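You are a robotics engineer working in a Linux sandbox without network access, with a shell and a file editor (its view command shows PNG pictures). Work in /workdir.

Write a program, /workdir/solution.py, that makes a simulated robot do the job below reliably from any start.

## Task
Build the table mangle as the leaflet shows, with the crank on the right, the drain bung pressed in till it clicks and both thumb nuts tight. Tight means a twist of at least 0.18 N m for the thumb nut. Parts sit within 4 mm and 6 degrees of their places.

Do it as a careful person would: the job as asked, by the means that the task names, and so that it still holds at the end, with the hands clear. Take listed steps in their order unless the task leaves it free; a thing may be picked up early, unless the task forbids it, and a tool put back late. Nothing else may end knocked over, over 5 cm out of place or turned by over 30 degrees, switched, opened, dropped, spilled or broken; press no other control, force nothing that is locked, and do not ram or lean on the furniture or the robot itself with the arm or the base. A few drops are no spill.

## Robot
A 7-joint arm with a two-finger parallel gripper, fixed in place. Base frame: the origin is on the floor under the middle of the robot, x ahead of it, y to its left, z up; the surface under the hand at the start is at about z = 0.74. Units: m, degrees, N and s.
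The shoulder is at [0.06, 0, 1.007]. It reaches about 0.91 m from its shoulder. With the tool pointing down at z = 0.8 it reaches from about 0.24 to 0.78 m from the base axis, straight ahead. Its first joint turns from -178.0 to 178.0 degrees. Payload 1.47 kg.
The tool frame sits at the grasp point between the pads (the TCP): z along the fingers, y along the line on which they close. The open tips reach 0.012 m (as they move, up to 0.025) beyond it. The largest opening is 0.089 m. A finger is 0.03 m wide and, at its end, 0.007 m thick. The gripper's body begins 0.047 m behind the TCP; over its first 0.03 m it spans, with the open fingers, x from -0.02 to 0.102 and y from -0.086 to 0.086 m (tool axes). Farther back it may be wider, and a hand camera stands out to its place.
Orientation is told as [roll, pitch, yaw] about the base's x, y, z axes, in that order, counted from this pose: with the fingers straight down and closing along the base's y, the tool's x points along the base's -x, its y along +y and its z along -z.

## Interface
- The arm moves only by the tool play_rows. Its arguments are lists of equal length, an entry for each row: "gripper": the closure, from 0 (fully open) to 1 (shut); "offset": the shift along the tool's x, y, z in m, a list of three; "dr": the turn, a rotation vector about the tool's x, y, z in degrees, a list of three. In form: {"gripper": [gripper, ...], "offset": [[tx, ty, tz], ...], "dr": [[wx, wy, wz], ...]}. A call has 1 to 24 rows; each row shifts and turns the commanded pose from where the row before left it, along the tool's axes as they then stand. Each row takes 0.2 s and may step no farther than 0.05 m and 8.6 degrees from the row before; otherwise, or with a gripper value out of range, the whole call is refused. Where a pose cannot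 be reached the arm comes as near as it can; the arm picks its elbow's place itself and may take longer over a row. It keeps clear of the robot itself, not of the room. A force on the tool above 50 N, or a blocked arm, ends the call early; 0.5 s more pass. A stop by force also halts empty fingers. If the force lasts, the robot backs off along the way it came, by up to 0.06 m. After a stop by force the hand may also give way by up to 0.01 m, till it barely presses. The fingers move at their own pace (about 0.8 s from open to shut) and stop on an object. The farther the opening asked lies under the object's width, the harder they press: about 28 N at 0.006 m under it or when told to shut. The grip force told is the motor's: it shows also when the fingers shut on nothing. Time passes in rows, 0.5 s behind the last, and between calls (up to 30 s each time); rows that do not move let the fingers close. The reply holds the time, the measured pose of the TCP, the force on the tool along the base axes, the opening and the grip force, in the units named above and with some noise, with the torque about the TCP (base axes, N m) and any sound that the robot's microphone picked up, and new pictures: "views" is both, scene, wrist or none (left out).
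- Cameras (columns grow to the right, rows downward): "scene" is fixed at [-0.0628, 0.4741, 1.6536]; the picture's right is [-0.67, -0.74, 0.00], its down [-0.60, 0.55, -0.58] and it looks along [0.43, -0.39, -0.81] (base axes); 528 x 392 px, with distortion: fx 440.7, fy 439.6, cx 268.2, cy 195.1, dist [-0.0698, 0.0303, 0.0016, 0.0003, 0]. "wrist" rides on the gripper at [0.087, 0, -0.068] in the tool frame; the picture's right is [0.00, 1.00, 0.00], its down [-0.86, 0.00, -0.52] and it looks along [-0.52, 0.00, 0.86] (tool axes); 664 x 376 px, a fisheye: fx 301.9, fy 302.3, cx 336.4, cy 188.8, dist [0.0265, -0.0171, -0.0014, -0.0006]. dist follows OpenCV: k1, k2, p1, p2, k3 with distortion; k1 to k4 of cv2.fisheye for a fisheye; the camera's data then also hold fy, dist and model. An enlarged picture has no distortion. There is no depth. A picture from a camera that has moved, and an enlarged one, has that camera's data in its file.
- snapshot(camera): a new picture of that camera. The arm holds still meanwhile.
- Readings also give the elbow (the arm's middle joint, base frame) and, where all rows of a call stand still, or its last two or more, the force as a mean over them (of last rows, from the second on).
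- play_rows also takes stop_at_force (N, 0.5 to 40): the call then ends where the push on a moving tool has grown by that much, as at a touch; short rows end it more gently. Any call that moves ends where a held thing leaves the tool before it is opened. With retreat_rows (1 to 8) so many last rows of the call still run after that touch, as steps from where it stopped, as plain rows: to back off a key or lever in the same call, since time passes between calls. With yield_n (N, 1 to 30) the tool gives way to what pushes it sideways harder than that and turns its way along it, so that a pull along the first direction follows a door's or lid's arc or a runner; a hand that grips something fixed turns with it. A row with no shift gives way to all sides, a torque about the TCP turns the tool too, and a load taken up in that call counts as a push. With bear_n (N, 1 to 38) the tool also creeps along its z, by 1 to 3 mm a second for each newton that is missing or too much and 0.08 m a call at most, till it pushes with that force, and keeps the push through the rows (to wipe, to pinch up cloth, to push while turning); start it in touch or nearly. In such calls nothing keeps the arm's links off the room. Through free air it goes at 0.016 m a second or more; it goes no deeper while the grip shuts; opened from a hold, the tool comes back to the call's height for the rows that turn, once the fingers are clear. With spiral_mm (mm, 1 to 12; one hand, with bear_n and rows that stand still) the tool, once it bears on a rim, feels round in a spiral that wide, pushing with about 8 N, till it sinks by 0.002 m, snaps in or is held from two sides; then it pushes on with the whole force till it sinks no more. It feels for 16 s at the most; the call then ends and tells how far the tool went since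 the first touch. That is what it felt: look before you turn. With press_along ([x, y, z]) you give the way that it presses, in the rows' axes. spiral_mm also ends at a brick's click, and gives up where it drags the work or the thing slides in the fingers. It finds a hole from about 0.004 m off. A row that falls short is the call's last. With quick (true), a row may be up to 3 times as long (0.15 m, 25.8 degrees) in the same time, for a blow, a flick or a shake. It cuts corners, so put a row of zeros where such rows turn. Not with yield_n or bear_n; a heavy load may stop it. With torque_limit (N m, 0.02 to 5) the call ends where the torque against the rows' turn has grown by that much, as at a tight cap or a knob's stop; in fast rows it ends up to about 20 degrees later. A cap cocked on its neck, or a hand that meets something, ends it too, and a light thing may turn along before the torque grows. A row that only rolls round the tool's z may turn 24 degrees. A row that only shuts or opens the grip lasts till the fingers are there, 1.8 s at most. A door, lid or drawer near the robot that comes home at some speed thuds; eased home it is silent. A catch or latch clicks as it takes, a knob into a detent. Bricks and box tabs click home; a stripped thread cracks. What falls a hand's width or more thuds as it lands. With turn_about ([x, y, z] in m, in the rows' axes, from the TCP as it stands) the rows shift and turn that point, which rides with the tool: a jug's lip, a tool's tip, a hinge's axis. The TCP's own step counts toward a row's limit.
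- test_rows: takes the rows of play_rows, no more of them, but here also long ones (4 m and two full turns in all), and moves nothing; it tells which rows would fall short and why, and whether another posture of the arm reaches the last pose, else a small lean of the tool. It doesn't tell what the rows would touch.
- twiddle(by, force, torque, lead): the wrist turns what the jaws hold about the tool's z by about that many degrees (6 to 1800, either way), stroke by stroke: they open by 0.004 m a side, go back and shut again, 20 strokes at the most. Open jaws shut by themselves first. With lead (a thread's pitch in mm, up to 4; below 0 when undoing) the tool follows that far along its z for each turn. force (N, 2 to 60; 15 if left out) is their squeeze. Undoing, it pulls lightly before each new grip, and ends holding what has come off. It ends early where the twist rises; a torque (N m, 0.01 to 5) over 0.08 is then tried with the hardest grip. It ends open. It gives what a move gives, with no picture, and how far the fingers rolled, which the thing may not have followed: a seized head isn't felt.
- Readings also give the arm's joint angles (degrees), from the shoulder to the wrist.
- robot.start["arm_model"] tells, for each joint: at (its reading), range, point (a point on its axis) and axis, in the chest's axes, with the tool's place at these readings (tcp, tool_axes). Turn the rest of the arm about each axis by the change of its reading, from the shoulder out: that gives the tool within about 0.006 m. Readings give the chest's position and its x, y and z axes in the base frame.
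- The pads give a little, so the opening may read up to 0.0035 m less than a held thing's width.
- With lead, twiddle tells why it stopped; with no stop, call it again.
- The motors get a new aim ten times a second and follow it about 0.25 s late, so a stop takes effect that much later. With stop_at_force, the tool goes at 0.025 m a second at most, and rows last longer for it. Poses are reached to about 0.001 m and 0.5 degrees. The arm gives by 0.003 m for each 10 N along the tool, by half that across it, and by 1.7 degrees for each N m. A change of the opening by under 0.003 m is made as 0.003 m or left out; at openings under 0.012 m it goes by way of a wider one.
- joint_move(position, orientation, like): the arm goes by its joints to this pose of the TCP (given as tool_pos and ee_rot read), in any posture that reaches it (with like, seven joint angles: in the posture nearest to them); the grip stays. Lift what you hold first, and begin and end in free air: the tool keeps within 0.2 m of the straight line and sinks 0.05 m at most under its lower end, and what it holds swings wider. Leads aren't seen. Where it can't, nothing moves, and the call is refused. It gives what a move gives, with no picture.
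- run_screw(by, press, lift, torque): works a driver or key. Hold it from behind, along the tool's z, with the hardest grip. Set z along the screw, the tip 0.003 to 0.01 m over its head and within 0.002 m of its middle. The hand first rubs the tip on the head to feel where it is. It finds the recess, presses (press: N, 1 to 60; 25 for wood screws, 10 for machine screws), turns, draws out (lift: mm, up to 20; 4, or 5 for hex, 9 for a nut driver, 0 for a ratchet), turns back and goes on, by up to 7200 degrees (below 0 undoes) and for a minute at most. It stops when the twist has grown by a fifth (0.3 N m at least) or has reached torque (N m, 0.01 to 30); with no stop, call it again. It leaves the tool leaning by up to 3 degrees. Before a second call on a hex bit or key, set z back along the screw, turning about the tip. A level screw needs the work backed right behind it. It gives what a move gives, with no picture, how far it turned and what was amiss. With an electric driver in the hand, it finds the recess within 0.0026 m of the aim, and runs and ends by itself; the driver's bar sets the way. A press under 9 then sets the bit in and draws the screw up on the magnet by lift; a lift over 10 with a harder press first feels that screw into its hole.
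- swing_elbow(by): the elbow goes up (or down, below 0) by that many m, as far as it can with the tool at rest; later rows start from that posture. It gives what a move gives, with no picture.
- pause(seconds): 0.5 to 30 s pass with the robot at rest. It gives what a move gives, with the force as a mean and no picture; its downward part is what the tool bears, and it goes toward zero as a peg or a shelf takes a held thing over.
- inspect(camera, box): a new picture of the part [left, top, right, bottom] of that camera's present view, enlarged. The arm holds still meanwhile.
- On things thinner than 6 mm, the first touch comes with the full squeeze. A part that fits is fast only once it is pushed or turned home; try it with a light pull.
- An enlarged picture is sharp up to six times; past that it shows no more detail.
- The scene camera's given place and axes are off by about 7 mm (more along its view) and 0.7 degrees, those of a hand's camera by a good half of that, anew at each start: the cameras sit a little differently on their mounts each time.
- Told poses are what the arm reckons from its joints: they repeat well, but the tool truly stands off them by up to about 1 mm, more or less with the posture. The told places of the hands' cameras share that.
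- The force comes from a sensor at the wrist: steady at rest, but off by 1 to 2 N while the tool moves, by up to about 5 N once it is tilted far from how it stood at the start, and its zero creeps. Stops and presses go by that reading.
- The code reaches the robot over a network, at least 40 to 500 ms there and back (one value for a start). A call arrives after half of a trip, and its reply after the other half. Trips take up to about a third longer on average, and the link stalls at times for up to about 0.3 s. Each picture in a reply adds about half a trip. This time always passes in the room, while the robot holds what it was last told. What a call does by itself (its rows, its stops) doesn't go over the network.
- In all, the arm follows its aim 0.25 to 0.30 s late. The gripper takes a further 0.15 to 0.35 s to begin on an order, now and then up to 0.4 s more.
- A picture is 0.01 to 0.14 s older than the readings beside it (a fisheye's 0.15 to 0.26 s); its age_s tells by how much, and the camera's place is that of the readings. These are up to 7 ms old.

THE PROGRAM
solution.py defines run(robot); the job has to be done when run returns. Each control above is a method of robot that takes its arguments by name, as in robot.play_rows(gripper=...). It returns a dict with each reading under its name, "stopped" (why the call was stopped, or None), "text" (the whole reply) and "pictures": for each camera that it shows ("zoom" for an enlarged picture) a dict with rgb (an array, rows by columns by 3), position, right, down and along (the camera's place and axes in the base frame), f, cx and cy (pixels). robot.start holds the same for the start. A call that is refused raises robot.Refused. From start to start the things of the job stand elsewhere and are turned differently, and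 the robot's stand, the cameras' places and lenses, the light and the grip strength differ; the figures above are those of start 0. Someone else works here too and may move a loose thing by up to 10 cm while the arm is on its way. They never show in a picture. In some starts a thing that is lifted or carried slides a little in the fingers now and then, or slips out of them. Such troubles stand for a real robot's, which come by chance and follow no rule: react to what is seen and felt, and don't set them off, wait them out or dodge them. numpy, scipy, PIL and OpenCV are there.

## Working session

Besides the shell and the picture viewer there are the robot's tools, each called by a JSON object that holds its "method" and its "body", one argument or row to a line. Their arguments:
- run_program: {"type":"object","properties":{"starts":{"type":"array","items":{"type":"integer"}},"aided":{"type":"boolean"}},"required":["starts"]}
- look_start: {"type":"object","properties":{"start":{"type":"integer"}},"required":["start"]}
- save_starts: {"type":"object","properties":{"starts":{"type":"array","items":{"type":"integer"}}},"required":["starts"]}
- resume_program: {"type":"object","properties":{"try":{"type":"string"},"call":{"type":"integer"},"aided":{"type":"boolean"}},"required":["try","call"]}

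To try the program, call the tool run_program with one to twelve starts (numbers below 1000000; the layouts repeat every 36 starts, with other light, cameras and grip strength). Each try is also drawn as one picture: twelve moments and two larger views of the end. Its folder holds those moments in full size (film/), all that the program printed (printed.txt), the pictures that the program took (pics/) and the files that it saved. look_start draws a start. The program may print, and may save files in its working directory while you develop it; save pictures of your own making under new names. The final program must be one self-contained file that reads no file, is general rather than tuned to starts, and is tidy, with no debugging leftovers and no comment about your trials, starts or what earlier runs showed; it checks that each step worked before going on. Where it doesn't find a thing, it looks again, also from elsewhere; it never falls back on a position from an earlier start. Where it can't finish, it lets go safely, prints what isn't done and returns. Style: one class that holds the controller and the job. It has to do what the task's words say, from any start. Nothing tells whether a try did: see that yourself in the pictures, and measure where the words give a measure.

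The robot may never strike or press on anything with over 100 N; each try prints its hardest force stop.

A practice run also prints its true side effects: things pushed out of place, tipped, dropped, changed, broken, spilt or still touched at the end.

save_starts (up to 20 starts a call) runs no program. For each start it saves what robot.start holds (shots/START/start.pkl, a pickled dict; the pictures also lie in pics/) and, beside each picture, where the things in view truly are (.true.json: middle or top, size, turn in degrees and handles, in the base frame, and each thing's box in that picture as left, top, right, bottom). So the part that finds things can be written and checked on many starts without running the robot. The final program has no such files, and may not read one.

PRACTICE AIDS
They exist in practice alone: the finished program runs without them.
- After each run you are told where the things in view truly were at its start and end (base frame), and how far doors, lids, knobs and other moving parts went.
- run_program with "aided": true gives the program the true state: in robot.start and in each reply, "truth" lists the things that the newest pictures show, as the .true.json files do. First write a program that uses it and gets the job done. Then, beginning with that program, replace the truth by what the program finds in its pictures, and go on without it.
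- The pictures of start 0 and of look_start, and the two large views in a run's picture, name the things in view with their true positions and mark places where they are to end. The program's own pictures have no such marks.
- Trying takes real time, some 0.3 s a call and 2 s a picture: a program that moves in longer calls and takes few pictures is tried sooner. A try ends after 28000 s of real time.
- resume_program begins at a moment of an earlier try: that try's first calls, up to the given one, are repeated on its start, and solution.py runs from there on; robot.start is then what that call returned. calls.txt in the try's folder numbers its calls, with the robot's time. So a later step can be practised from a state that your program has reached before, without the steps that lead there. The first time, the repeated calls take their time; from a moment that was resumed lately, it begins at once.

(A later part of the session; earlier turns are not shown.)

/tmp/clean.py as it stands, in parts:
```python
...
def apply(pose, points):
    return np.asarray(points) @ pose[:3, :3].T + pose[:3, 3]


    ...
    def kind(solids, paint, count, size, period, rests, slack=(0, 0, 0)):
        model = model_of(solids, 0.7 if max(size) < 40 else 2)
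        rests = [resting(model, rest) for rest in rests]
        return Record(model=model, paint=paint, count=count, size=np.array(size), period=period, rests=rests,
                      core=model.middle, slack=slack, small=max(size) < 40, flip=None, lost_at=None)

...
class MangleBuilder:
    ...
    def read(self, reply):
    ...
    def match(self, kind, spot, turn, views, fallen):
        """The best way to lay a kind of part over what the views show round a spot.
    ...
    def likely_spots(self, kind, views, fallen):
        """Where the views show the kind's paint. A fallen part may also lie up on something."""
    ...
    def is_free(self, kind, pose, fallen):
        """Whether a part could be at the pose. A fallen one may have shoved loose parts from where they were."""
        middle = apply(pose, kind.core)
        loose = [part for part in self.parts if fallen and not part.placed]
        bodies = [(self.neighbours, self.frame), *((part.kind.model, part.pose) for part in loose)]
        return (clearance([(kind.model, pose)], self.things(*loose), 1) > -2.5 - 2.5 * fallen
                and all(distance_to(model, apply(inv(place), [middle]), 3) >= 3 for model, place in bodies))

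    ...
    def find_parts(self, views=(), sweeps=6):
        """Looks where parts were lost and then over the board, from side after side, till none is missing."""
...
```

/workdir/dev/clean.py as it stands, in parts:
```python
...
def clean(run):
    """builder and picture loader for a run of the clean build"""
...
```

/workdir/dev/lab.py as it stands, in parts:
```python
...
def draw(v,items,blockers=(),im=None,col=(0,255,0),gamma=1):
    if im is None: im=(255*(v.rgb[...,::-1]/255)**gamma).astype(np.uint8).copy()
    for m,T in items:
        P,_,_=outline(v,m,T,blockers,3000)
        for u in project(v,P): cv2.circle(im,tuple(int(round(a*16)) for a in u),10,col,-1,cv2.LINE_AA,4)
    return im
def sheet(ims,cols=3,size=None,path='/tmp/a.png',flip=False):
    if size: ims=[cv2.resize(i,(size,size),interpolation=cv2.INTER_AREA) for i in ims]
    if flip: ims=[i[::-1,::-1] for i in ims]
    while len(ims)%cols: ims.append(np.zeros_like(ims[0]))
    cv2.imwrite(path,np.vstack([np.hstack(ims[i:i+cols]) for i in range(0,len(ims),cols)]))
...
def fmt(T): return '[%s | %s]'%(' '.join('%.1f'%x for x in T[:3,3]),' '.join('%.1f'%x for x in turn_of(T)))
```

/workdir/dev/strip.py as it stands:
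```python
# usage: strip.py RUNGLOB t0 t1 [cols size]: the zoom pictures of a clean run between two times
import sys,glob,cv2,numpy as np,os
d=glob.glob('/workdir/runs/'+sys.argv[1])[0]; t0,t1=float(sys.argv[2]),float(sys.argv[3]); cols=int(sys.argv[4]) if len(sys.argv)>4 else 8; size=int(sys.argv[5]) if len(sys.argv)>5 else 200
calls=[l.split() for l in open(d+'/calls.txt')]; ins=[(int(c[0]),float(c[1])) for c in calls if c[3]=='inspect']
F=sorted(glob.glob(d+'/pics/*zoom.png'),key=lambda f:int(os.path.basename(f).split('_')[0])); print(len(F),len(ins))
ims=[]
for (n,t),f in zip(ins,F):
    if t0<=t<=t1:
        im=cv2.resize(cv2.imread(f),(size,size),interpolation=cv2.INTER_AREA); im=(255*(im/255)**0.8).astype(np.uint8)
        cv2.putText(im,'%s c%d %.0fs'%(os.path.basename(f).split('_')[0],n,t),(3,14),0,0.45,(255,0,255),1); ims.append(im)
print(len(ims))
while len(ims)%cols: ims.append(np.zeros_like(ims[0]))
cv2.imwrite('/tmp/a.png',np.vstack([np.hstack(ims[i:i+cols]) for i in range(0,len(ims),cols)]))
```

```bash
cd /workdir; cp solution.py dev/clean_050.py; python3 dev/strip.py 050_start89 0 330 6 300; sed -n '200,458p' src/e_class.py
```

```text
443 443
29
    # ------------------------------------------------------------ looking

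    def picture(self, point, radius):
        """An enlarged picture from the hand's camera of what is within the radius of the point."""
        local = apply(inv(self.tool @ self.camera), point)
        half = np.clip(self.wide.focal[0] * np.arctan(radius / norm(local)), 120, self.wide.size[1] / 2 - 1)
        spot = np.clip(pixels(self.wide, local), half, self.wide.size - half)
        box = [int(edge) for edge in (*(spot - half), *(spot + half))]
        view = view_of(self.robot.inspect(camera="wrist", box=box)["pictures"]["zoom"])
        view.pose = self.tool @ self.camera
        view.fingers = [(fingers_model(round(max(self.gap, 0))), self.tool)]
        return view

    def look(self, point, turn=0.0, lean=-10.0, distance=330.0, radius=240.0, insist=False):
        """Looks at a point from above, the camera turned by about that much from the far side."""
        choices = []
        for less, more, farther in product((1,) if insist else (1, 0.75, 0.5), range(-60, 31, 10), (0, 40, 80)):
            hand = hand_at(bearing_of(point) + turn * less, lean + more)
            tool = shift(*point - apply(hand, CAMERA_PLACE + (distance + farther) * CAMERA_AXIS)) @ hand
            toil = 60 * strain(tool) ** 4 + 100 * (strain(tool) > 0.95) + 10 * self.whim()
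            choices.append((toil + abs(more) * (1 + 2 * insist) + 40 * (1 - less) + farther / 3, within_reach(tool)))
        for _, tool in sorted(choices, key=lambda choice: choice[0]):
            if clearance(self.bodies(tool), self.obstacles(), 25) >= 25:
                self.travel(tool, still=3)
                return self.picture(point, radius)
        raise RuntimeError("there is no room to look from")

    def spot_frame(self, view):
        """The frame's rough pose, its back away from the robot, from one wide picture."""
        spots = np.array(list(product(range(200, 900, 15), range(-600, 601, 15), [BOARD_HEIGHT + 13])))
        red = paint_at(view, "red", project(view, spots)[None], 3)[0]
        guesses = []
        for _ in range(3):
            spot = spots[red.argmax()]
            red[norm(spots - spot, axis=1) < 80] = 0
            for turn in (-30, 0, 30):
                pose = shift(*spot[:2], BOARD_HEIGHT) @ spin("z", bearing_of(spot) - 90 + turn)
                guesses.append(search(self.frame_model, pose, [view], (50, 50, 0, 0, 0, 20), paint="red", rounds=6))
        return max(guesses, key=lambda guess: guess[1])[0]

    def find_frame(self, scene):
        """Finds the frame and, from several sides of it, the hand camera's mounting error.

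        Gives the views, or nothing if they do not bear out what the scene picture suggested.
        """
        self.frame = self.spot_frame(view_of(scene))
        self.get_ready(bearing_of(self.frame[:3, 3]))
        views = []
        for x, turn, lean in ((0, 0, -20), (-30, 85, 0), (-120, 0, 0), (120, 0, 0), (30, -85, 0)):
            views.append(self.look(apply(self.frame, [x, 0, 70]), turn, lean, 340))
            spread = (45, 45, 0, 0, 0, 5) if len(views) == 1 else (10, 10, 0, 0, 0, 2)
            self.frame, _ = search(self.frame_model, self.frame, views, spread, paint="red", rounds=6)
        found = fit(self.frame_model, self.frame, views, (10, 10, 0.5, 0, 0, 3),
                    reaches=(16, 12, 9, 7, 5, 4, 3, 3), mount_doubt=(4, 4, 8, 0.7, 0.7, 0.7))
        if found.support < 0.4:
            return None
        self.frame, self.camera = found.pose, inv(self.tool) @ views[-1].pose
        return views

    def survey(self):
        """Finds the frame and the parts; if the frame does not show, the arm makes way for a new picture."""
        scene = self.robot.start["pictures"]["scene"]
        for azimuth in (-70, 70, 0):
            views = self.find_frame(scene)
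            if views:
                self.find_parts(views)
                self.stands = [(part.kind.model, part.pose) for part in self.parts
                               if not part.kind.small and part.kind.name != "pan"]
                edges = [apply(guard.pose, [0, 0, 60]) for guard in self.loose(self.kinds["guard"])]
                self.rails = [(model_of(rail_solids(), 2), shift(*edge[:2] - self.frame[:2, 3]) @ self.frame)
                              for edge in edges]
                return
            self.get_ready(azimuth)
            scene = self.robot.snapshot(camera="scene")["pictures"]["scene"]
        raise RuntimeError("the frame was not found")

    # ------------------------------------------------------------ keeping track of the parts

    def forget(self, part):
        self.parts = [other for other in self.parts if other is not part]

    def lose(self, part):
        """Forgets a part that may have fallen, but for where to start looking."""
        self.forget(part)
        part.kind.lost_at = apply(part.pose, part.kind.model.middle)
        self.unsettle(part.kind, shift(z=BOARD_HEIGHT + 15 - part.kind.lost_at[2]) @ part.pose, 30)

    def missing(self, kind):
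        """How many parts of the kind have no known place."""
        return kind.count - sum(part.kind is kind for part in self.parts)

    def match(self, kind, spot, turn, views, fallen):
        """The best way to lay a kind of part over what the views show round a spot.

        A part that has fallen may lie any way up, and tilted too.
        """
        blockers = self.things()
        shown = [unhidden(view, spot + block((-9, 9), (-9, 9), [0]), blockers).mean() for view in views]
        ranks = [norm(project(view, spot) / view.size - 0.5) - 4 * share for view, share in zip(views, shown)]
        views = [views[index] for index in np.argsort(ranks)[:3]]
        axes = spin("z", bearing_of(self.frame[:3, 0]) + turn)

        def likeliest(poses, spread, count):
            guesses = [search(kind.model, pose, views, spread, blockers, axes, kind.paint, 3 if kind.small else 7)
                       for pose in poses]
            guesses.sort(key=lambda guess: self.overlap(kind, guess[0]) / 50 * fallen - guess[1])
            return [pose for pose, _ in guesses[:count]]

        poses = []
        for rest in kind.rests if fallen or kind.name == "bung" else kind.rests[:1]:
            period = kind.period if abs(rest[2, 2]) > 0.9 or not kind.small else 360
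            rise = 0 if fallen else apply(rest - kind.rests[0], kind.core)[2]
            poses += [shift(*spot + rise * UP) @ axes @ spin("z", more) @ shift(*-apply(rest, kind.core)) @ rest
                      for more in range(0, period or 1, 30 if kind.small else 180)]
        rise, roll, pitch = kind.slack
        if kind.small:
            spread = (7, 7, 7 * fallen, 0, 0, 18)
        else:
            spread = (35, 20, 20, 25, 12, 8) if fallen else (35, 15, rise / 2, roll, pitch, 7)
        guesses = likeliest(poses, spread, 3 + 2 * fallen)
        slack = (3, 0, 0) if fallen and kind.small else kind.slack
        finds = [self.sight(kind, pose, views, blockers, 2 if kind.small else 4, slack) for pose in guesses]
        if fallen:
            if kind.small and max(found.merit for found in finds) > 0.15:
                middle = shift(*apply(guesses[0], kind.core))
                turns = Rotation.random(60 if kind.period == 0 else 150, random_state=0).as_rotvec(degrees=True)
                guesses = likeliest([middle @ twist(turn) @ shift(*-kind.core) for turn in turns],
                                    (4, 4, 4, 20, 20, 20), 5)
            doubt, slack = (3, (6, 20, 20)) if kind.small else (8, (12, 20, 8))
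            for pose in guesses:
                tilted = self.sight(kind, pose, views, blockers, doubt, slack)
                finds.append(self.sight(kind, tilted.pose, views, blockers, 2, (3, 6, 6 if kind.small else 2)))
                finds[-1].merit -= 0.06 * kind.small
            for found in finds:
                found.merit -= np.clip(0.06 * (self.hovering(kind, found.pose) - 1.5), 0, 0.2) * kind.small
                found.merit -= max(0, self.overlap(kind, found.pose) - 3) / 20
                found.merit *= np.clip(sum(shown) / 1.7, 0.5, 1) if kind.small else 1
        best = max(finds, key=lambda found: found.merit * min(1, found.count / 120))
        best.merit *= min(1, best.count / 120)
        if fallen and kind.name == "spring":
            best.merit += 0.8 * (coiling(views, best.pose, blockers) - 0.45)
        best.pose = righted(kind, best.pose) if fallen else best.pose
        return best

    def overlap(self, kind, pose):
        """How deep a part at the pose would reach into the frame and what is fitted to it."""
        loose = [part for part in self.parts if not part.placed]
        return -min(0, clearance([(kind.model, pose)], self.things(*loose), 1))

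    def hovering(self, kind, pose):
        """How far a part at the pose would be from resting on the board, the table or a thing."""
        body = [(kind.model, pose)]
        x, y, _ = apply(inv(self.frame) @ pose, kind.model.middle)
        height = lowest_point(body) - self.frame[2, 3]
        if abs(x) > 385 or y > 172:
            height = min(height, height + 9, key=abs)
        return min(height, abs(clearance(body, self.things(), 10))) if height > 0 else -height

    def sight(self, kind, pose, views, blockers, doubt, slack=None):
        """Measures a part that lies within about the doubt (mm) and the slack of a pose.

        From near, a lying spring's coils show better than its outline.
        """
        rise, roll, pitch = slack or kind.slack
        axes = spin("z", bearing_of(pose[:3, 0]))
        turn = np.degrees(0.8 * doubt / kind.model.radius)
        pose, score = search(kind.model, pose, views, (doubt, doubt, rise / 2, roll / 2, pitch / 2, turn),
                             blockers, axes, kind.paint, rounds=4)
        found = fit(kind.model, pose, views, (doubt, doubt, 0.4 + rise, min(roll, 8), min(pitch, 8), turn),
                    blockers, axes)
        found.merit = score * found.support
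        if is_lying_spring(kind, pose):
            pose, score = search(kind.mark, found.pose, views, (3, 3, rise / 2, 0, 0, 12), blockers, axes, rounds=4)
            if 2 * score > found.merit:
                found.pose, found.merit = pose, 2 * score
        return found

    def ground(self, beyond):
        """A grid on the board, the frame's base and the pan, and with beyond also on the table round them."""
        x, y = np.meshgrid(np.arange(-399.0, 400 + 60 * beyond, 3), np.arange(-138.0, 187 + 60 * beyond, 3))
        pan = any(part.placed and part.kind.name == "pan" for part in self.parts)
        z = np.select([pan & (abs(x) < 86) & (abs(y) < 41), (abs(x) < 125) & (abs(y - 4) < 64), (x < 400) & (y < 187)],
                      [17, 13, 0], -9)
        return apply(self.frame, np.dstack([x, y, z]))

    def likely_spots(self, kind, views, fallen):
        """Where the views show the kind's paint. A fallen part may also lie up on something."""
        rest = kind.rests[2 if fallen and kind.name == "guard" else 0]
        grid = self.ground(fallen) + (apply(rest, kind.core)[2] + kind.slack[0] / 2) * UP
        count, things, high = 10 if kind.small else 2, self.things(), []
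        low = [(score - self.unlikeliness(kind, spot), spot, turn)
               for score, spot, turn in paint_spots(views, kind, rest, grid, things, count + 5 * fallen)
               if distance_to(self.neighbours, apply(inv(self.frame), [spot]), 3) >= 3]
        for height in range(0, 190, 20 if kind.small else 36)[1:] if fallen else ():
            high += [(score - self.unlikeliness(kind, spot), spot, turn)
                     for score, spot, turn in paint_spots(views, kind, rest, grid + height * UP, things, count)
                     if 2 < min(distance_to(model, apply(inv(pose), [spot]), 200) for model, pose in things)
                     < kind.model.radius]
        return [spot[1:] for spots, most in ((low, count), (high, count // 2 + 1))
                for spot in sorted(spots, key=lambda spot: -spot[0])[:most]]

    def unlikeliness(self, kind, spot):
        """What speaks against a find: its distance from where the part was lost, and earlier false finds there."""
        distance = 0 if kind.lost_at is None else norm((spot - kind.lost_at)[:2])
        misled = sum(other is kind and norm(place - spot) < 20 for other, place in self.misses)
        return min(distance, 450) / 3000 + 0.08 * misled

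    def take_stock(self, views, kinds, fallen=False):
        """Adds the missing parts of these kinds that the views show."""
        for kind in sorted(filter(self.missing, kinds), key=lambda kind: -kind.size.prod()):
            finds = []
            for spot, turn in self.likely_spots(kind, views, fallen):
                if sum(found.merit > 0.6 for found in finds) < self.missing(kind):
                    finds.append(self.match(kind, spot, turn, views, fallen))
                    finds[-1].merit -= self.unlikeliness(kind, apply(finds[-1].pose, kind.core))
            for found in sorted(finds, key=lambda found: -found.merit):
                if found.merit > 0.4 and self.missing(kind) and self.is_free(kind, found.pose, fallen):
                    self.unsettle(kind, found.pose, 10 if fallen else -10)
                    self.parts.append(Record(kind=kind, pose=found.pose, placed=False, views=[],
                                             fallen=fallen or kind.small and bool(self.stands)))

    def is_free(self, kind, pose, fallen):
        """Whether a part could be at the pose. A fallen one may have shoved loose parts from where they were."""
        middle = apply(pose, kind.core)
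        loose = [part for part in self.parts if fallen and not part.placed]
        bodies = [(self.neighbours, self.frame), *((part.kind.model, part.pose) for part in loose)]
        return (clearance([(kind.model, pose)], self.things(*loose), 1) > -2.5 - 2.5 * fallen
                and not self.seated(kind, inv(self.frame) @ pose)
                and all(distance_to(model, apply(inv(place), [middle]), 3) >= 3 for model, place in bodies))

    def unsettle(self, kind, pose, reach):
        """Notes that the small loose parts within reach of a part at the pose may have been knocked over."""
        for part in self.parts:
            if part.kind.small and not part.placed:
                part.fallen |= bool(clearance([(kind.model, pose)], [(part.kind.model, part.pose)], 99) < reach)

    def look_round(self, point, distance, radius):
        """Views of a point from the left, from above and from the right."""
        return [self.look(point, turn, lean, distance, radius) for turn, lean in ((85, 0), (0, -25), (-85, 0))]

    def find_parts(self, views=(), sweeps=6):
        """Looks where parts were lost and then over the board, from side after side, till none is missing."""
        kinds = list(self.kinds.values())
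        for kind in filter(self.missing, kinds):
            if kind.lost_at is not None:
                spot = np.array([*kind.lost_at[:2], BOARD_HEIGHT + 60])
                views = [*self.look_round(spot, 330, 220), self.look(spot, 0, 20, 330, 220)]
                self.review(views[1])
                self.take_stock(views, [kind], fallen=True)
        sides = ((0, -10), (70, -10), (-70, -10), (0, -35), (100, 5), (-100, 5))
        for sweep, (turn, lean) in enumerate(sides[:sweeps]):
            if not any(map(self.missing, kinds)):
                return
            for x in (-270, 0, 270):
                views = [*views[-7:], self.look(apply(self.frame, [x, 20, 10]), turn, lean)]
                self.review(views[-1])
            self.take_stock(views, kinds)
            if sweep:
                self.take_stock(views, kinds, fallen=True)
```

View /tmp/a.png

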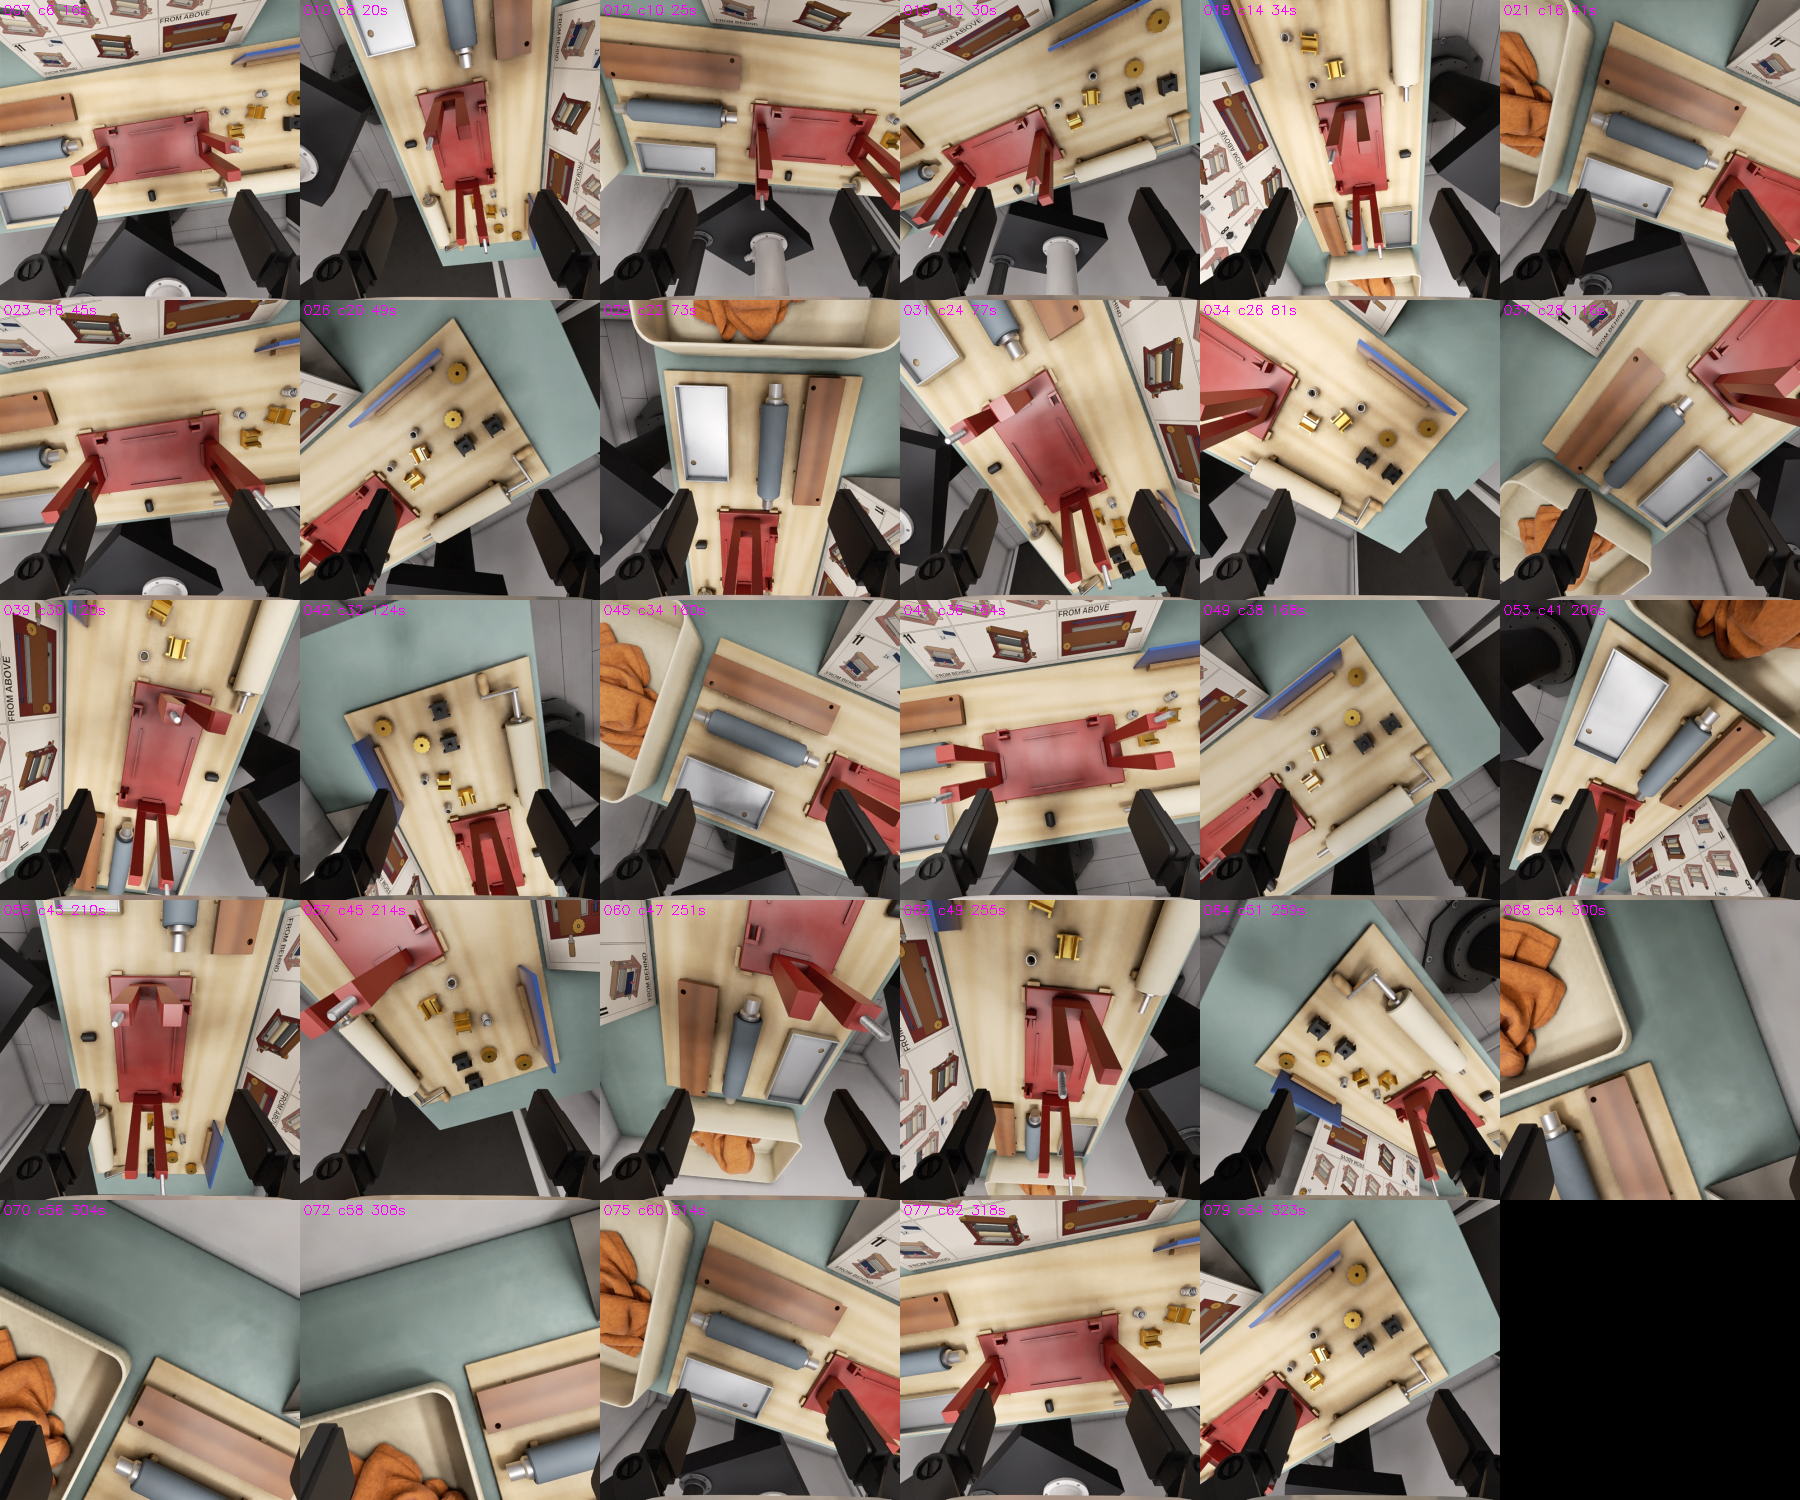

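```bash
cd /workdir; grep -n "def view_of" -A32 src/c_vision.py | cut -c1-150; grep -n "def paint_at" -B42 -A48 src/c_vision.py | cut -c1-150; grep -n "def paint_spots" -A40 src/c_vision.py | cut -c1-150
```

```text
4:def view_of(picture):
5-    """A picture with its camera's pose as told."""
6-    u, _, w = np.linalg.svd(np.array([picture["right"], picture["down"], picture["along"]]).T)
7-    pose = shift(*np.array(picture["position"]) * 1000)
8-    pose[:3, :3] = u @ w
9-    rgb = np.asarray(picture["rgb"], np.float32)
10-    return Record(pose=pose, lens=picture.get("model"), dist=picture.get("dist"),
11-                  focal=np.array([picture["f"], picture.get("fy", picture["f"])]),
12-                  centre=np.array([picture["cx"], picture["cy"]]), size=np.array(rgb.shape[1::-1]),
13-                  tone=cv2.GaussianBlur(np.log(rgb + 25), (0, 0), 0.8), fingers=[], edges=None, paint=None)
14-
15-
16-def pixels(view, points):
17-    """Where points, given in the camera's axes, show in its picture."""
18-    x, y, z = np.moveaxis(points, -1, 0)
19-    if view.lens == "fisheye":
20-        radius = np.hypot(x, y) + 1e-9
21-        angle = np.arctan2(radius, z)
22-        scale = angle * np.polyval([*view.dist[::-1], 1], angle ** 2) / radius
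23-    else:
24-        scale = 1 / np.maximum(z, 1)
25-        if view.lens == "radial":
26-            k1, k2, _, _, k3 = view.dist
27-            scale = scale * np.polyval([k3, k2, k1, 1], np.minimum((x * x + y * y) * scale ** 2, 1.5))
28-    return np.stack([x * scale, y * scale], -1) * view.focal + view.centre
29-
30-
31-def project(view, points):
32-    return pixels(view, apply(inv(view.pose), points))
33-
34-
35-def in_picture(view, spots, border=0):
36-    return ((spots > border) & (spots < view.size - 1 - border)).all(-1)
178-                rates.append(np.c_[pixel_rates(view, points, normals, pivot),
179-                                   -pixel_rates(view, points, normals, view.pose)] * doubt)
180-        rates, offsets, step = np.vstack(rates), np.concatenate(offsets), np.zeros(12)
181-        found = np.isfinite(offsets)
182-        if found.sum() < 12:
183-            return Record(pose=pose, support=0.0, firm=0.0, count=len(offsets))
184-        for _ in range(5):
185-            misfit = (offsets - rates @ step)[found]
186-            weighted = rates[found].T * min(1, 60 / found.sum()) / (1 + (misfit / max(0.7, reach / 4)) ** 2)
187-            step = np.linalg.solve(weighted @ rates[found] + np.eye(12), weighted @ offsets[found] - moved)
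188-        moved += step
189-        pose = nudged(pose, pivot, step[:6] * doubt[:6])
190-        for view in views if mount_doubt is not None else ():
191-            view.pose = nudged(view.pose, view.pose, step[6:] * doubt[6:])
192-    near = max(1.3, 0.45 * min(view.focal[0] / norm(view.pose[:3, 3] - pivot[:3, 3]) for view in views))
193-    hits, bearing = abs(offsets - rates @ step) < near, rates[:, :2] ** 2 + 1e-9
194-    return Record(pose=pose, support=hits.mean(), firm=(hits @ bearing / bearing.sum(0)).min(), count=len(hits))
195-
196-
197-# Ranges of red over green, green over blue and brightness (logarithms), told from the board's wood.
198-PAINTS = {"red": ((0.2, 3), (-0.6, -0.08), (-3, 1)),
199-          "gold": ((-0.1, 0.5), (0.22, 2), (-3, 1)),
200-          "black": ((-0.2, 0.1), (-0.4, -0.06), (-3, -0.7)),
201-          "wire": ((-0.14, 0.06), (-0.35, -0.07), (-3, 1)),
202-          "coils": ((-0.14, 0.12), (-0.35, 0.04), (-3, 1)),
203-          "steel": ((-0.16, -0.03), (-0.35, -0.15), (-0.7, 1)),
204-          "slate": ((-0.28, -0.13), (-0.4, -0.21), (-1.1, -0.05)),
205-          "cream": ((-0.11, 0), (-0.18, -0.05), (-0.3, 1)),
206-          "copper": ((0.12, 0.42), (-0.1, 0.22), (-1.3, -0.2)),
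207-          "blue": ((-0.8, 0.1), (-1.2, -0.33), (-2, 0.3))}
208-PAINT_SOFTNESS = (0.05, 0.06, 0.25)
209-WOOD = (0.1, 0.23)
210-
211-
212-def wood_among(colours):
213-    """The colour of the board: the commonest of the bright, mildly warm ones."""
214-    woody = colours[(abs(colours[:, :2] - WOOD) < (0.12, 0.13)).all(1) & (colours[:, 2] > 4.5)]
215-    if len(woody) < 0.04 * len(colours):
216-        return np.array([*WOOD, 5.25])
217-    return np.median(woody[woody[:, 2] >= np.percentile(woody[:, 2], 35)], axis=0)
218-
219-
220:def paint_at(view, paint, spots, level=0):
221-    """How much the spots look like the given paint, from 0 to 1, blurred to a level of the pyramid."""
222-    if view.paint != paint:
223-        red, green, blue = cv2.split(view.tone)
224-        colours, field = (red - green, green - blue, green), np.ones_like(red)
225-        wood = wood_among(np.column_stack([colour[::4, ::4].ravel() for colour in colours]))
226-        for colour, (low, high), softness in zip(colours, (PAINTS[paint] + wood[:, None]).tolist(), PAINT_SOFTNESS):
227-            field = np.minimum(field, 0.5 + np.minimum(colour - low, high - colour) / softness)
228-        if paint == "coils":
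229-            stripes = cv2.GaussianBlur(abs(green - cv2.GaussianBlur(green, (0, 0), 1.5)), (0, 0), 2)
230-            field = np.minimum(field, cv2.erode(stripes, np.ones((5, 5))) / 0.04 - 0.6)
231-        view.paint, view.painted = paint, pyramid(np.maximum(field, 0))
232-    return sample(view.painted[level], spots / 2 ** level)
233-
234-
235-def coiling(views, pose, blockers):
236-    """How much the views look like a spring's coils where one at the pose would show; about 0.7 if it is there."""
237-    points = apply(pose, lathe(product(range(4, 19, 2), (2, 4, 6)), sides=12))
238-    shares = [paint_at(view, "coils", project(view, points)[None])[0, unhidden(view, points, blockers)]
239-              for view in views]
240-    return np.concatenate(shares).sum() / max(sum(map(len, shares)), 100)
241-
242-
243-def paint_spots(views, kind, rest, grid, blockers, count):
244-    """The score, place and turn of the spots on a level grid where a part's outline best fits its paint."""
245-    seen, painted = np.full(grid.shape[:2], 0.3), np.zeros(grid.shape[:2])
246-    for view in views:
247-        clear = unhidden(view, grid.reshape(-1, 3), blockers).reshape(seen.shape)
248-        seen += clear
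249-        painted += clear * paint_at(view, "coils" if kind.paint == "wire" else kind.paint, project(view, grid))
250-    cell = norm(grid[0, 1, :2] - grid[0, 0, :2])
251-    half = abs(rest[:2, :3]) @ kind.size / 2 + 2
252-    steps = np.arange(-round(norm(half) / cell) - 4, round(norm(half) / cell) + 5) * cell
253-    turns = [0] if kind.small else range(0, 180, 10)
254-    scores = []
255-    for turn in turns:
256-        beyond = (abs(np.dstack(np.meshgrid(steps, steps)) @ spin("z", turn)[:2, :2]) - half).max(2)
257-        inner, ring = beyond < 0, (beyond > 3) & (beyond < 13)
258-        scores.append(cv2.filter2D(painted / seen, -1, inner / inner.sum() - ring / ring.sum()))
259-    best, spots = np.max(scores, axis=0), []
260-    while len(spots) < count and best.max() > 0.12:
261-        row, column = np.unravel_index(best.argmax(), best.shape)
262-        turn = turns[np.argmax([score[row, column] for score in scores])]
263-        spots.append((best[row, column], grid[row, column], turn))
264-        best[norm(grid - grid[row, column], axis=2) < 20 + half.max() / 2] = 0
265-    return spots
243:def paint_spots(views, kind, rest, grid, blockers, count):
244-    """The score, place and turn of the spots on a level grid where a part's outline best fits its paint."""
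245-    seen, painted = np.full(grid.shape[:2], 0.3), np.zeros(grid.shape[:2])
246-    for view in views:
247-        clear = unhidden(view, grid.reshape(-1, 3), blockers).reshape(seen.shape)
248-        seen += clear
249-        painted += clear * paint_at(view, "coils" if kind.paint == "wire" else kind.paint, project(view, grid))
250-    cell = norm(grid[0, 1, :2] - grid[0, 0, :2])
251-    half = abs(rest[:2, :3]) @ kind.size / 2 + 2
252-    steps = np.arange(-round(norm(half) / cell) - 4, round(norm(half) / cell) + 5) * cell
253-    turns = [0] if kind.small else range(0, 180, 10)
254-    scores = []
255-    for turn in turns:
256-        beyond = (abs(np.dstack(np.meshgrid(steps, steps)) @ spin("z", turn)[:2, :2]) - half).max(2)
257-        inner, ring = beyond < 0, (beyond > 3) & (beyond < 13)
258-        scores.append(cv2.filter2D(painted / seen, -1, inner / inner.sum() - ring / ring.sum()))
259-    best, spots = np.max(scores, axis=0), []
260-    while len(spots) < count and best.max() > 0.12:
261-        row, column = np.unravel_index(best.argmax(), best.shape)
262-        turn = turns[np.argmax([score[row, column] for score in scores])]
263-        spots.append((best[row, column], grid[row, column], turn))
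264-        best[norm(grid - grid[row, column], axis=2) < 20 + half.max() / 2] = 0
265-    return spots
```

```bash
cd /workdir; cat > /tmp/t1.py <<'E'
exec(open('/workdir/dev/clean.py').read())
import time
b,get,N=clean('050_start89')
views=[get(n,89) for n in N[:8]]
k=b.kinds['pan']
t=time.time()
for spot,turn in b.likely_spots(k,views,False):
    f=b.match(k,spot,turn,views,False)
    print(apply(inv(b.frame),spot).round(),turn,fmt(inv(b.frame)@f.pose),f.merit,f.support,f.count,b.is_free(k,f.pose,False))
print(time.time()-t)
print('true',apply(inv(b.frame),[113,424,759]))
E
timeout 200 python3 /tmp/t1.py
```

```text
frame [374.2 268.5 748.9 | 0.0 0.0 -45.3] 0.5949013770003722 mount [1.8 1.0 -0.8 | -0.3 -0.8 0.4]
[-288.  -78.   11.] 0 [-287.7 -78.3 -2.4 | 0.1 0.4 179.8] 0.5445523618333958 0.7202768729641694 2456 True
[-249. -138.   11.] 90 [-244.9 -116.8 2.6 | -1.0 3.2 89.6] 0.10681052710666593 0.2915492957746479 2130 True
1.4360272884368896
true [-294.20963883  -76.53168516   10.06123279]
```

```bash
cd /workdir; cat > /tmp/t2.py <<'E'
exec(open('/workdir/dev/clean.py').read())
import time
b,get,N=clean('050_start89')
views=[get(n,89) for n in N[:14]]
k=b.kinds['pan']
ims=[]
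for v in views[:6]:
    ims.append(draw(v,[(b.frame_model,b.frame)]) if True else None)
E
grep -n "^def " -A3 dev/lab.py | head -50; cat runs/050_start89/pics/007_zoom.json | head -c 600; echo; cat runs/050_start89/pics/000_wrist.json | head -c 600; sed -n '1,12p' runs/050_start89/calls.txt
```

```text
4:def pic(p):
5-    d=json.load(open(p+'.json'));d['rgb']=cv2.imread(p+'.png')[...,::-1].copy();v=view_of(d);v.told=v.pose;v.rgb=d['rgb'];return v
6:def survey(d):
7-    S=pickle.load(open(d+'/survey.pkl','rb'));V=[pic(f[:-4]) for f in sorted(glob.glob(d+'/pics/*zoom.png'))]
8-    if len(V)>len(S['views']): del V[11]
9-    for v,s in zip(V,S['views']):
--
12:def draw(v,items,blockers=(),im=None,col=(0,255,0),gamma=1):
13-    if im is None: im=(255*(v.rgb[...,::-1]/255)**gamma).astype(np.uint8).copy()
14-    for m,T in items:
15-        P,_,_=outline(v,m,T,blockers,3000)
--
18:def sheet(ims,cols=3,size=None,path='/tmp/a.png',flip=False):
19-    if size: ims=[cv2.resize(i,(size,size),interpolation=cv2.INTER_AREA) for i in ims]
20-    if flip: ims=[i[::-1,::-1] for i in ims]
21-    while len(ims)%cols: ims.append(np.zeros_like(ims[0]))
--
24:def truth(n):
25-    t={(x['name'],tuple(x['centre'])):x for c in ('scene','wrist') for x in json.load(open(f'/workdir/shots/{n%36}/pics/000_{c}.true.json'))['things']}
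26-    return [dict(x,name=NAMES[x['name']],c=np.array(x['centre'])*1000) for x in t.values() if x['name'] in NAMES]
27:def runs(): return [(int(d.split('start')[1]),d) for d in sorted(glob.glob('/workdir/runs/01[01]_*'))]
28:def shots(d):
29-    d=glob.glob('/workdir/runs/%03d_*'%d)[0] if isinstance(d,int) else glob.glob('/workdir/runs/'+d)[0]
30-    S=pickle.load(open(d+'/shots.pkl','rb'));F=sorted(glob.glob(d+'/pics/*zoom.png'),key=lambda f:int(os.path.basename(f).split('_')[0]));F=F[len(F)-len(S):];V={}
31-    class Lazy(dict):
--
38:def K():
39-    if not _K: _K.update(kit()); _K['frame']=model_of(frame_solids(),2)
40-    return _K
41:def over(v,gamma=0.8,lines=True):
42-    s=v.s;k=K();items=[(k['frame'],s['frame'])]+[(k[n].model,p) for n,p,_ in s['parts']]
43-    held=[(k[s['held'][0]].model,s['tool']@s['held'][1])] if s['held'] else []
44-    im=draw(v,[],gamma=gamma)
--
48:def builder(v,without=None,near=None):
49-    """a builder with the world as it was at shot v; drops the loose part of that kind nearest to near (frame coords)"""
50-    class R: start=pickle.load(open('/workdir/shots/0/start.pkl','rb'))
51-    b=MangleBuilder(R);b.frame=v.s['frame']
--
56:def fmt(T): return '[%s | %s]'%(' '.join('%.1f'%x for x in T[:3,3]),' '.join('%.1f'%x for x in turn_of(T)))
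{"position": [0.4359, 0.3192, 1.1514], "right": [0.5881, -0.8088, 0.0049], "down": [-0.7933, -0.5756, 0.1986], "along": [-0.1578, -0.1207, -0.9801], "f": 400.5, "cx": 335.3, "cy": 336.2, "age_s": 0.227}
{"position": [0.2953, -0.0498, 1.1381], "right": [0.0007, 1.0, 0.0005], "down": [0.8552, -0.0009, 0.5183], "along": [0.5183, 0.0001, -0.8552], "f": 301.9, "cx": 336.4, "cy": 188.8, "fy": 302.3, "dist": [0.0265, -0.0171, -0.0014, -0.0006], "model": "fisheye", "age_s": 0.233}1 1.9 s play_rows
2 4.4 s play_rows
3 10.7 s play_rows
4 12.5 s joint_move
5 15.2 s play_rows
6 15.6 s inspect
7 20.2 s play_rows
8 20.5 s inspect
9 24.8 s play_rows
10 25.2 s inspect
11 29.2 s play_rows
12 29.6 s inspect
```

```bash
cd /workdir; cat > /tmp/t3.py <<'E'
exec(open('/workdir/dev/clean.py').read())
import time
b,get,N=clean('050_start89')
k=b.kinds['pan']
seq=iter(N[5:])
def look(*a,**kw):
    n=next(seq); print('look',n,flush=True); return get(n,89)
b.look=look
om=b.match
def match(kind,spot,turn,views,fallen):
    f=om(kind,spot,turn,views,fallen)
    if not kind.small: print('  match',kind.name,fallen,apply(inv(b.frame),spot).round(),turn,fmt(inv(b.frame)@f.pose),round(f.merit,2),round(f.support,2),b.is_free(kind,f.pose,fallen),flush=True)
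    return f
b.match=match
of=b.forget
def forget(p):
    print('  forget',p.kind.name); of(p)
b.forget=forget
b.find_parts([get(n,89) for n in N[:5]],sweeps=2)
for p in b.parts: print(p.kind.name,fmt(inv(b.frame)@p.pose))
E
timeout 200 python3 /tmp/t3.py
```

```text
frame [374.2 268.5 748.9 | 0.0 0.0 -45.3] 0.5949013770003722 mount [1.8 1.0 -0.8 | -0.3 -0.8 0.4]
look 21
look 23
look 26
  match crank roller False [ 225. -102.   27.] 0 [221.4 -106.4 26.7 | -18.7 -0.6 -0.1] 0.4 0.58 True
  match crank roller False [ 291. -102.   27.] 0 [270.6 -104.4 29.8 | 3.0 -52.6 167.4] 0.19 0.38 True
  match plain roller False [-273.   42.   26.] 0 [-267.7 40.9 26.7 | -0.0 -0.6 0.1] 0.54 0.72 True
  match plain roller False [-207.   42.   26.] 0 [-237.6 40.8 25.8 | 0.0 1.6 -0.3] 0.17 0.36 True
  match pan False [-288.  -78.   11.] 0 [-287.7 -78.3 -2.4 | 0.1 0.4 179.8] 0.54 0.72 True
  match pan False [-249. -138.   11.] 90 [-244.9 -116.8 2.6 | -1.0 3.2 89.6] 0.11 0.29 True
  match bar False [-270.  123.   11.] 0 [-271.8 120.5 8.1 | -1.0 -0.5 -0.2] 0.76 0.68 True
  match guard False [264. 156.  31.] 0 [270.4 153.8 0.4 | 0.5 -0.1 -0.1] 1.05 0.89 True
look 29
  forget plain roller
  forget bar
  forget bung
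look 31
  forget block
  forget block
  forget bearing
look 34
  forget bearing
  forget nut
  forget nut
  match crank roller False [ 222. -102.   27.] 0 [221.8 -105.4 27.6 | -19.8 -1.1 0.1] 0.31 0.53 True
  match crank roller False [ 288. -102.   27.] 0 [271.1 -105.5 28.2 | 0.8 -50.0 170.1] 0.14 0.34 True
  match plain roller False [-264.   45.   26.] 0 [-268.3 44.6 27.6 | 0.0 0.4 -1.9] 0.29 0.5 True
  match plain roller False [-330.   45.   26.] 0 [-314.7 48.0 40.4 | -0.0 0.2 0.3] 0.14 0.31 True
  match bar False [-270.  126.   11.] 0 [-271.5 121.9 5.3 | -0.7 0.2 -0.3] 0.54 0.61 True
  match bar False [-393.  126.   11.] 0 [-318.3 123.1 3.0 | -1.0 -2.0 -1.1] 0.34 0.5 True
  match crank roller True [ 222. -102.   27.] 0 [221.2 -103.1 29.9 | -36.0 -4.9 1.8] 0.36 0.59 True
  match crank roller True [ 288. -102.   27.] 0 [271.2 -106.4 27.0 | 1.1 -62.7 165.3] 0.16 0.36 True
  match crank roller True [216. -90.  63.] 0 [221.5 -103.2 29.7 | -18.6 -4.1 2.2] 0.35 0.58 True
  match crank roller True [ 42. 246.  54.] 0 [105.3 243.1 42.1 | 135.7 -2.3 2.9] 0.33 0.48 False
  match plain roller True [-264.   45.   26.] 0 [-267.5 41.9 25.0 | -0.0 -1.3 -0.2] 0.39 0.64 True
  match plain roller True [-330.   45.   26.] 0 [-298.9 46.1 29.1 | 0.1 -8.6 1.2] 0.14 0.31 True
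  match plain roller True [-261.   45.   62.] 0 [-267.8 42.6 26.4 | 0.1 6.4 -2.2] 0.22 0.47 True
  match plain roller True [-198.   54.   62.] 10 [-242.3 51.3 50.6 | 0.1 -6.5 2.2] 0.19 0.39 True
pan [-287.7 -78.3 -2.4 | 0.1 0.4 179.8]
guard [270.4 153.8 0.4 | 0.5 -0.1 -0.1]
bar [-271.5 121.9 5.3 | -0.7 0.2 -0.3]
nut [308.4 63.6 0.2 | 0.0 0.0 -5.5]
nut [356.6 116.8 0.2 | 0.0 0.0 -10.7]
spring [-24.3 -113.0 10.8 | -44.9 -31.1 -103.5]
spring [245.2 91.6 1.8 | 35.4 15.3 -129.4]
```

```bash
cd /workdir; sed -n '95,178p' src/c_vision.py | cut -c1-150; cat > /tmp/t4.py <<'E'
exec(open('/workdir/dev/clean.py').read())
import time
b,get,N=clean('050_start89')
sheet([draw(get(n,89),[(b.frame_model,b.frame)]) for n in N[:6]],3,600)
for r in ('050_start86','050_start87','050_start88','050_start90','049_start85'):
    t=time.time(); clean(r); print(r,time.time()-t,flush=True)
E
timeout 100 python3 /tmp/t4.py
```

```text
    """The offset along each normal to the likeliest edge within reach; NaN where there is none."""
    steps = np.arange(-reach - 1, reach + 2)
    line = spots[:, None] + steps[:, None] * normals[:, None]
    along = normals[:, None, ::-1] * [1, -1]
    tone = sum(sample(view.tone, line + k * along) for k in (-1.5, 0, 1.5)) / 3
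    slope = norm(tone[:, 2:] - tone[:, :-2], axis=2)
    before, here, after = slope[:, :-2], slope[:, 1:-1], slope[:, 2:]
    peaks = (here >= after) & (here > before) & (here > 0.05)
    merit = peaks * np.minimum(here, 0.3 + 0.1 * here) * np.exp(-0.5 * (steps[2:-2] / (0.6 * reach)) ** 2)
    best = np.arange(len(spots)), merit.argmax(1)
    bend = np.minimum(before[best] - 2 * here[best] + after[best], -1e-9)
    offset = steps[2:-2][best[1]] + 0.5 * (before[best] - after[best]) / bend
    return np.where(peaks.any(1), offset, np.nan)


def nudged(pose, pivot, change):
    """The pose shifted along and turned about the pivot's axes."""
    return pivot @ shift(*change[:3]) @ twist(change[3:]) @ inv(pivot) @ pose


def pixel_rates(view, points, normals, pivot):
    """How fast edge points move along their normals with each of the six changes about the pivot."""
    axes = pivot[:3, :3].T
    motions = [*np.broadcast_to(axes[:, None], (3, *points.shape)),
               *np.radians(np.cross(axes[:, None], points - pivot[:3, 3]))]
    moved = project(view, points + 0.01 * np.array(motions)) - project(view, points)
    return (moved * normals).sum(2).T / 0.01


def pivot_of(model, pose, axes):
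    """The axes, moved to the model's middle unless they have a place of their own."""
    return axes if axes[:3, 3].any() else shift(*apply(pose, model.middle)) @ axes


def search(model, pose, views, spread, blockers=(), axes=np.eye(4), paint=None, rounds=5):
    """The pose near the given one that the views' edges (and paint) support best, and its score."""
    chance = np.random.default_rng(0)
    spread = np.array(spread, float)
    score = 0.0
    for _ in range(rounds):
        pivot = pivot_of(model, pose, axes)
        changes = chance.uniform(-1, 1, (240, 6)) * spread
        changes[0] = 0
        turns = Rotation.from_rotvec(changes[:, 3:], degrees=True).as_matrix().transpose(0, 2, 1)
        total, count = np.zeros(len(changes)), 0
        for view in views:
            points, normals, rim = outline(view, model, pose, blockers, 120)
            if len(points) < 12:
                continue
            spots = pixels(view, apply(inv(view.pose) @ pivot,
                                       apply(inv(pivot), points) @ turns + changes[:, None, :3]))
            wander = np.sqrt(((spots - spots[0]) ** 2).sum(2).mean())
            level = int(np.clip(np.round(np.log2(wander / 4 + 0.1)), 0, 4))
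            doubled = np.c_[normals[:, 0] ** 2 - normals[:, 1] ** 2, 2 * normals[:, 0] * normals[:, 1]]
            total += (edges_at(view, spots, level) * doubled).sum((1, 2))
            if paint:
                step = (1 + 2 ** level) * normals * rim[:, None]
                inside, outside = (paint_at(view, paint, spots + s * step, level) for s in SIDES)
                total += (inside - 0.7 * outside).sum(1)
            count += len(points)
        if not count:
            return pose, 0.0
        pose, score = nudged(pose, pivot, changes[total.argmax()]), total.max() / count
        spread *= 0.55
    return pose, score


def fit(model, pose, views, doubt, blockers=(), axes=np.eye(4), reaches=(5, 4, 3, 3), mount_doubt=None):
    """Draws the model's edges onto the views' edges by weighted least squares.

    doubt is how far off each of the six changes may be. With mount_doubt the cameras' common
    mounting error is fitted too and the views are put right. Gives the pose, the share of edge
    points that then lie on an edge (support), and that share among those that fix x or y (firm).
    """
    doubt = np.r_[doubt, np.zeros(6) if mount_doubt is None else mount_doubt]
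    moved = np.zeros(12)
    for reach in reaches:
        pivot = pivot_of(model, pose, axes)
        rates, offsets = [np.zeros((0, 12))], [np.zeros(0)]
        for view in views:
            points, normals, _ = outline(view, model, pose, blockers, 700)
            if len(points):
                offsets.append(nearest_edges(view, project(view, points), normals, reach))
                rates.append(np.c_[pixel_rates(view, points, normals, pivot),
frame [374.2 268.5 748.9 | 0.0 0.0 -45.3] 0.5949013770003722 mount [1.8 1.0 -0.8 | -0.3 -0.8 0.4]
frame [303.4 488.9 749.0 | 0.0 0.0 -44.9] 0.8515235457063712 mount [-0.6 1.7 4.6 | -0.1 0.1 0.3]
050_start86 2.106398820877075
frame [374.3 347.0 749.1 | 0.0 0.0 -45.0] 0.8198481762636549 mount [-1.7 -1.9 8.1 | -0.4 0.0 -0.1]
050_start87 1.896341323852539
frame [360.3 29.2 749.0 | -0.0 -0.0 -90.0] 0.8550806149231346 mount [1.4 -0.6 4.6 | 0.3 -0.1 0.3]
050_start88 1.880218744277954
frame [360.9 -20.5 749.0 | -0.0 -0.0 -90.2] 0.84429580081754 mount [2.4 -1.8 5.5 | -0.1 0.4 0.1]
050_start90 2.0291950702667236
frame [461.0 130.1 749.0 | 0.0 0.0 -89.8] 0.8401277475108022 mount [2.6 3.2 1.4 | -0.0 -0.3 -0.0]
049_start85 2.0346271991729736
```

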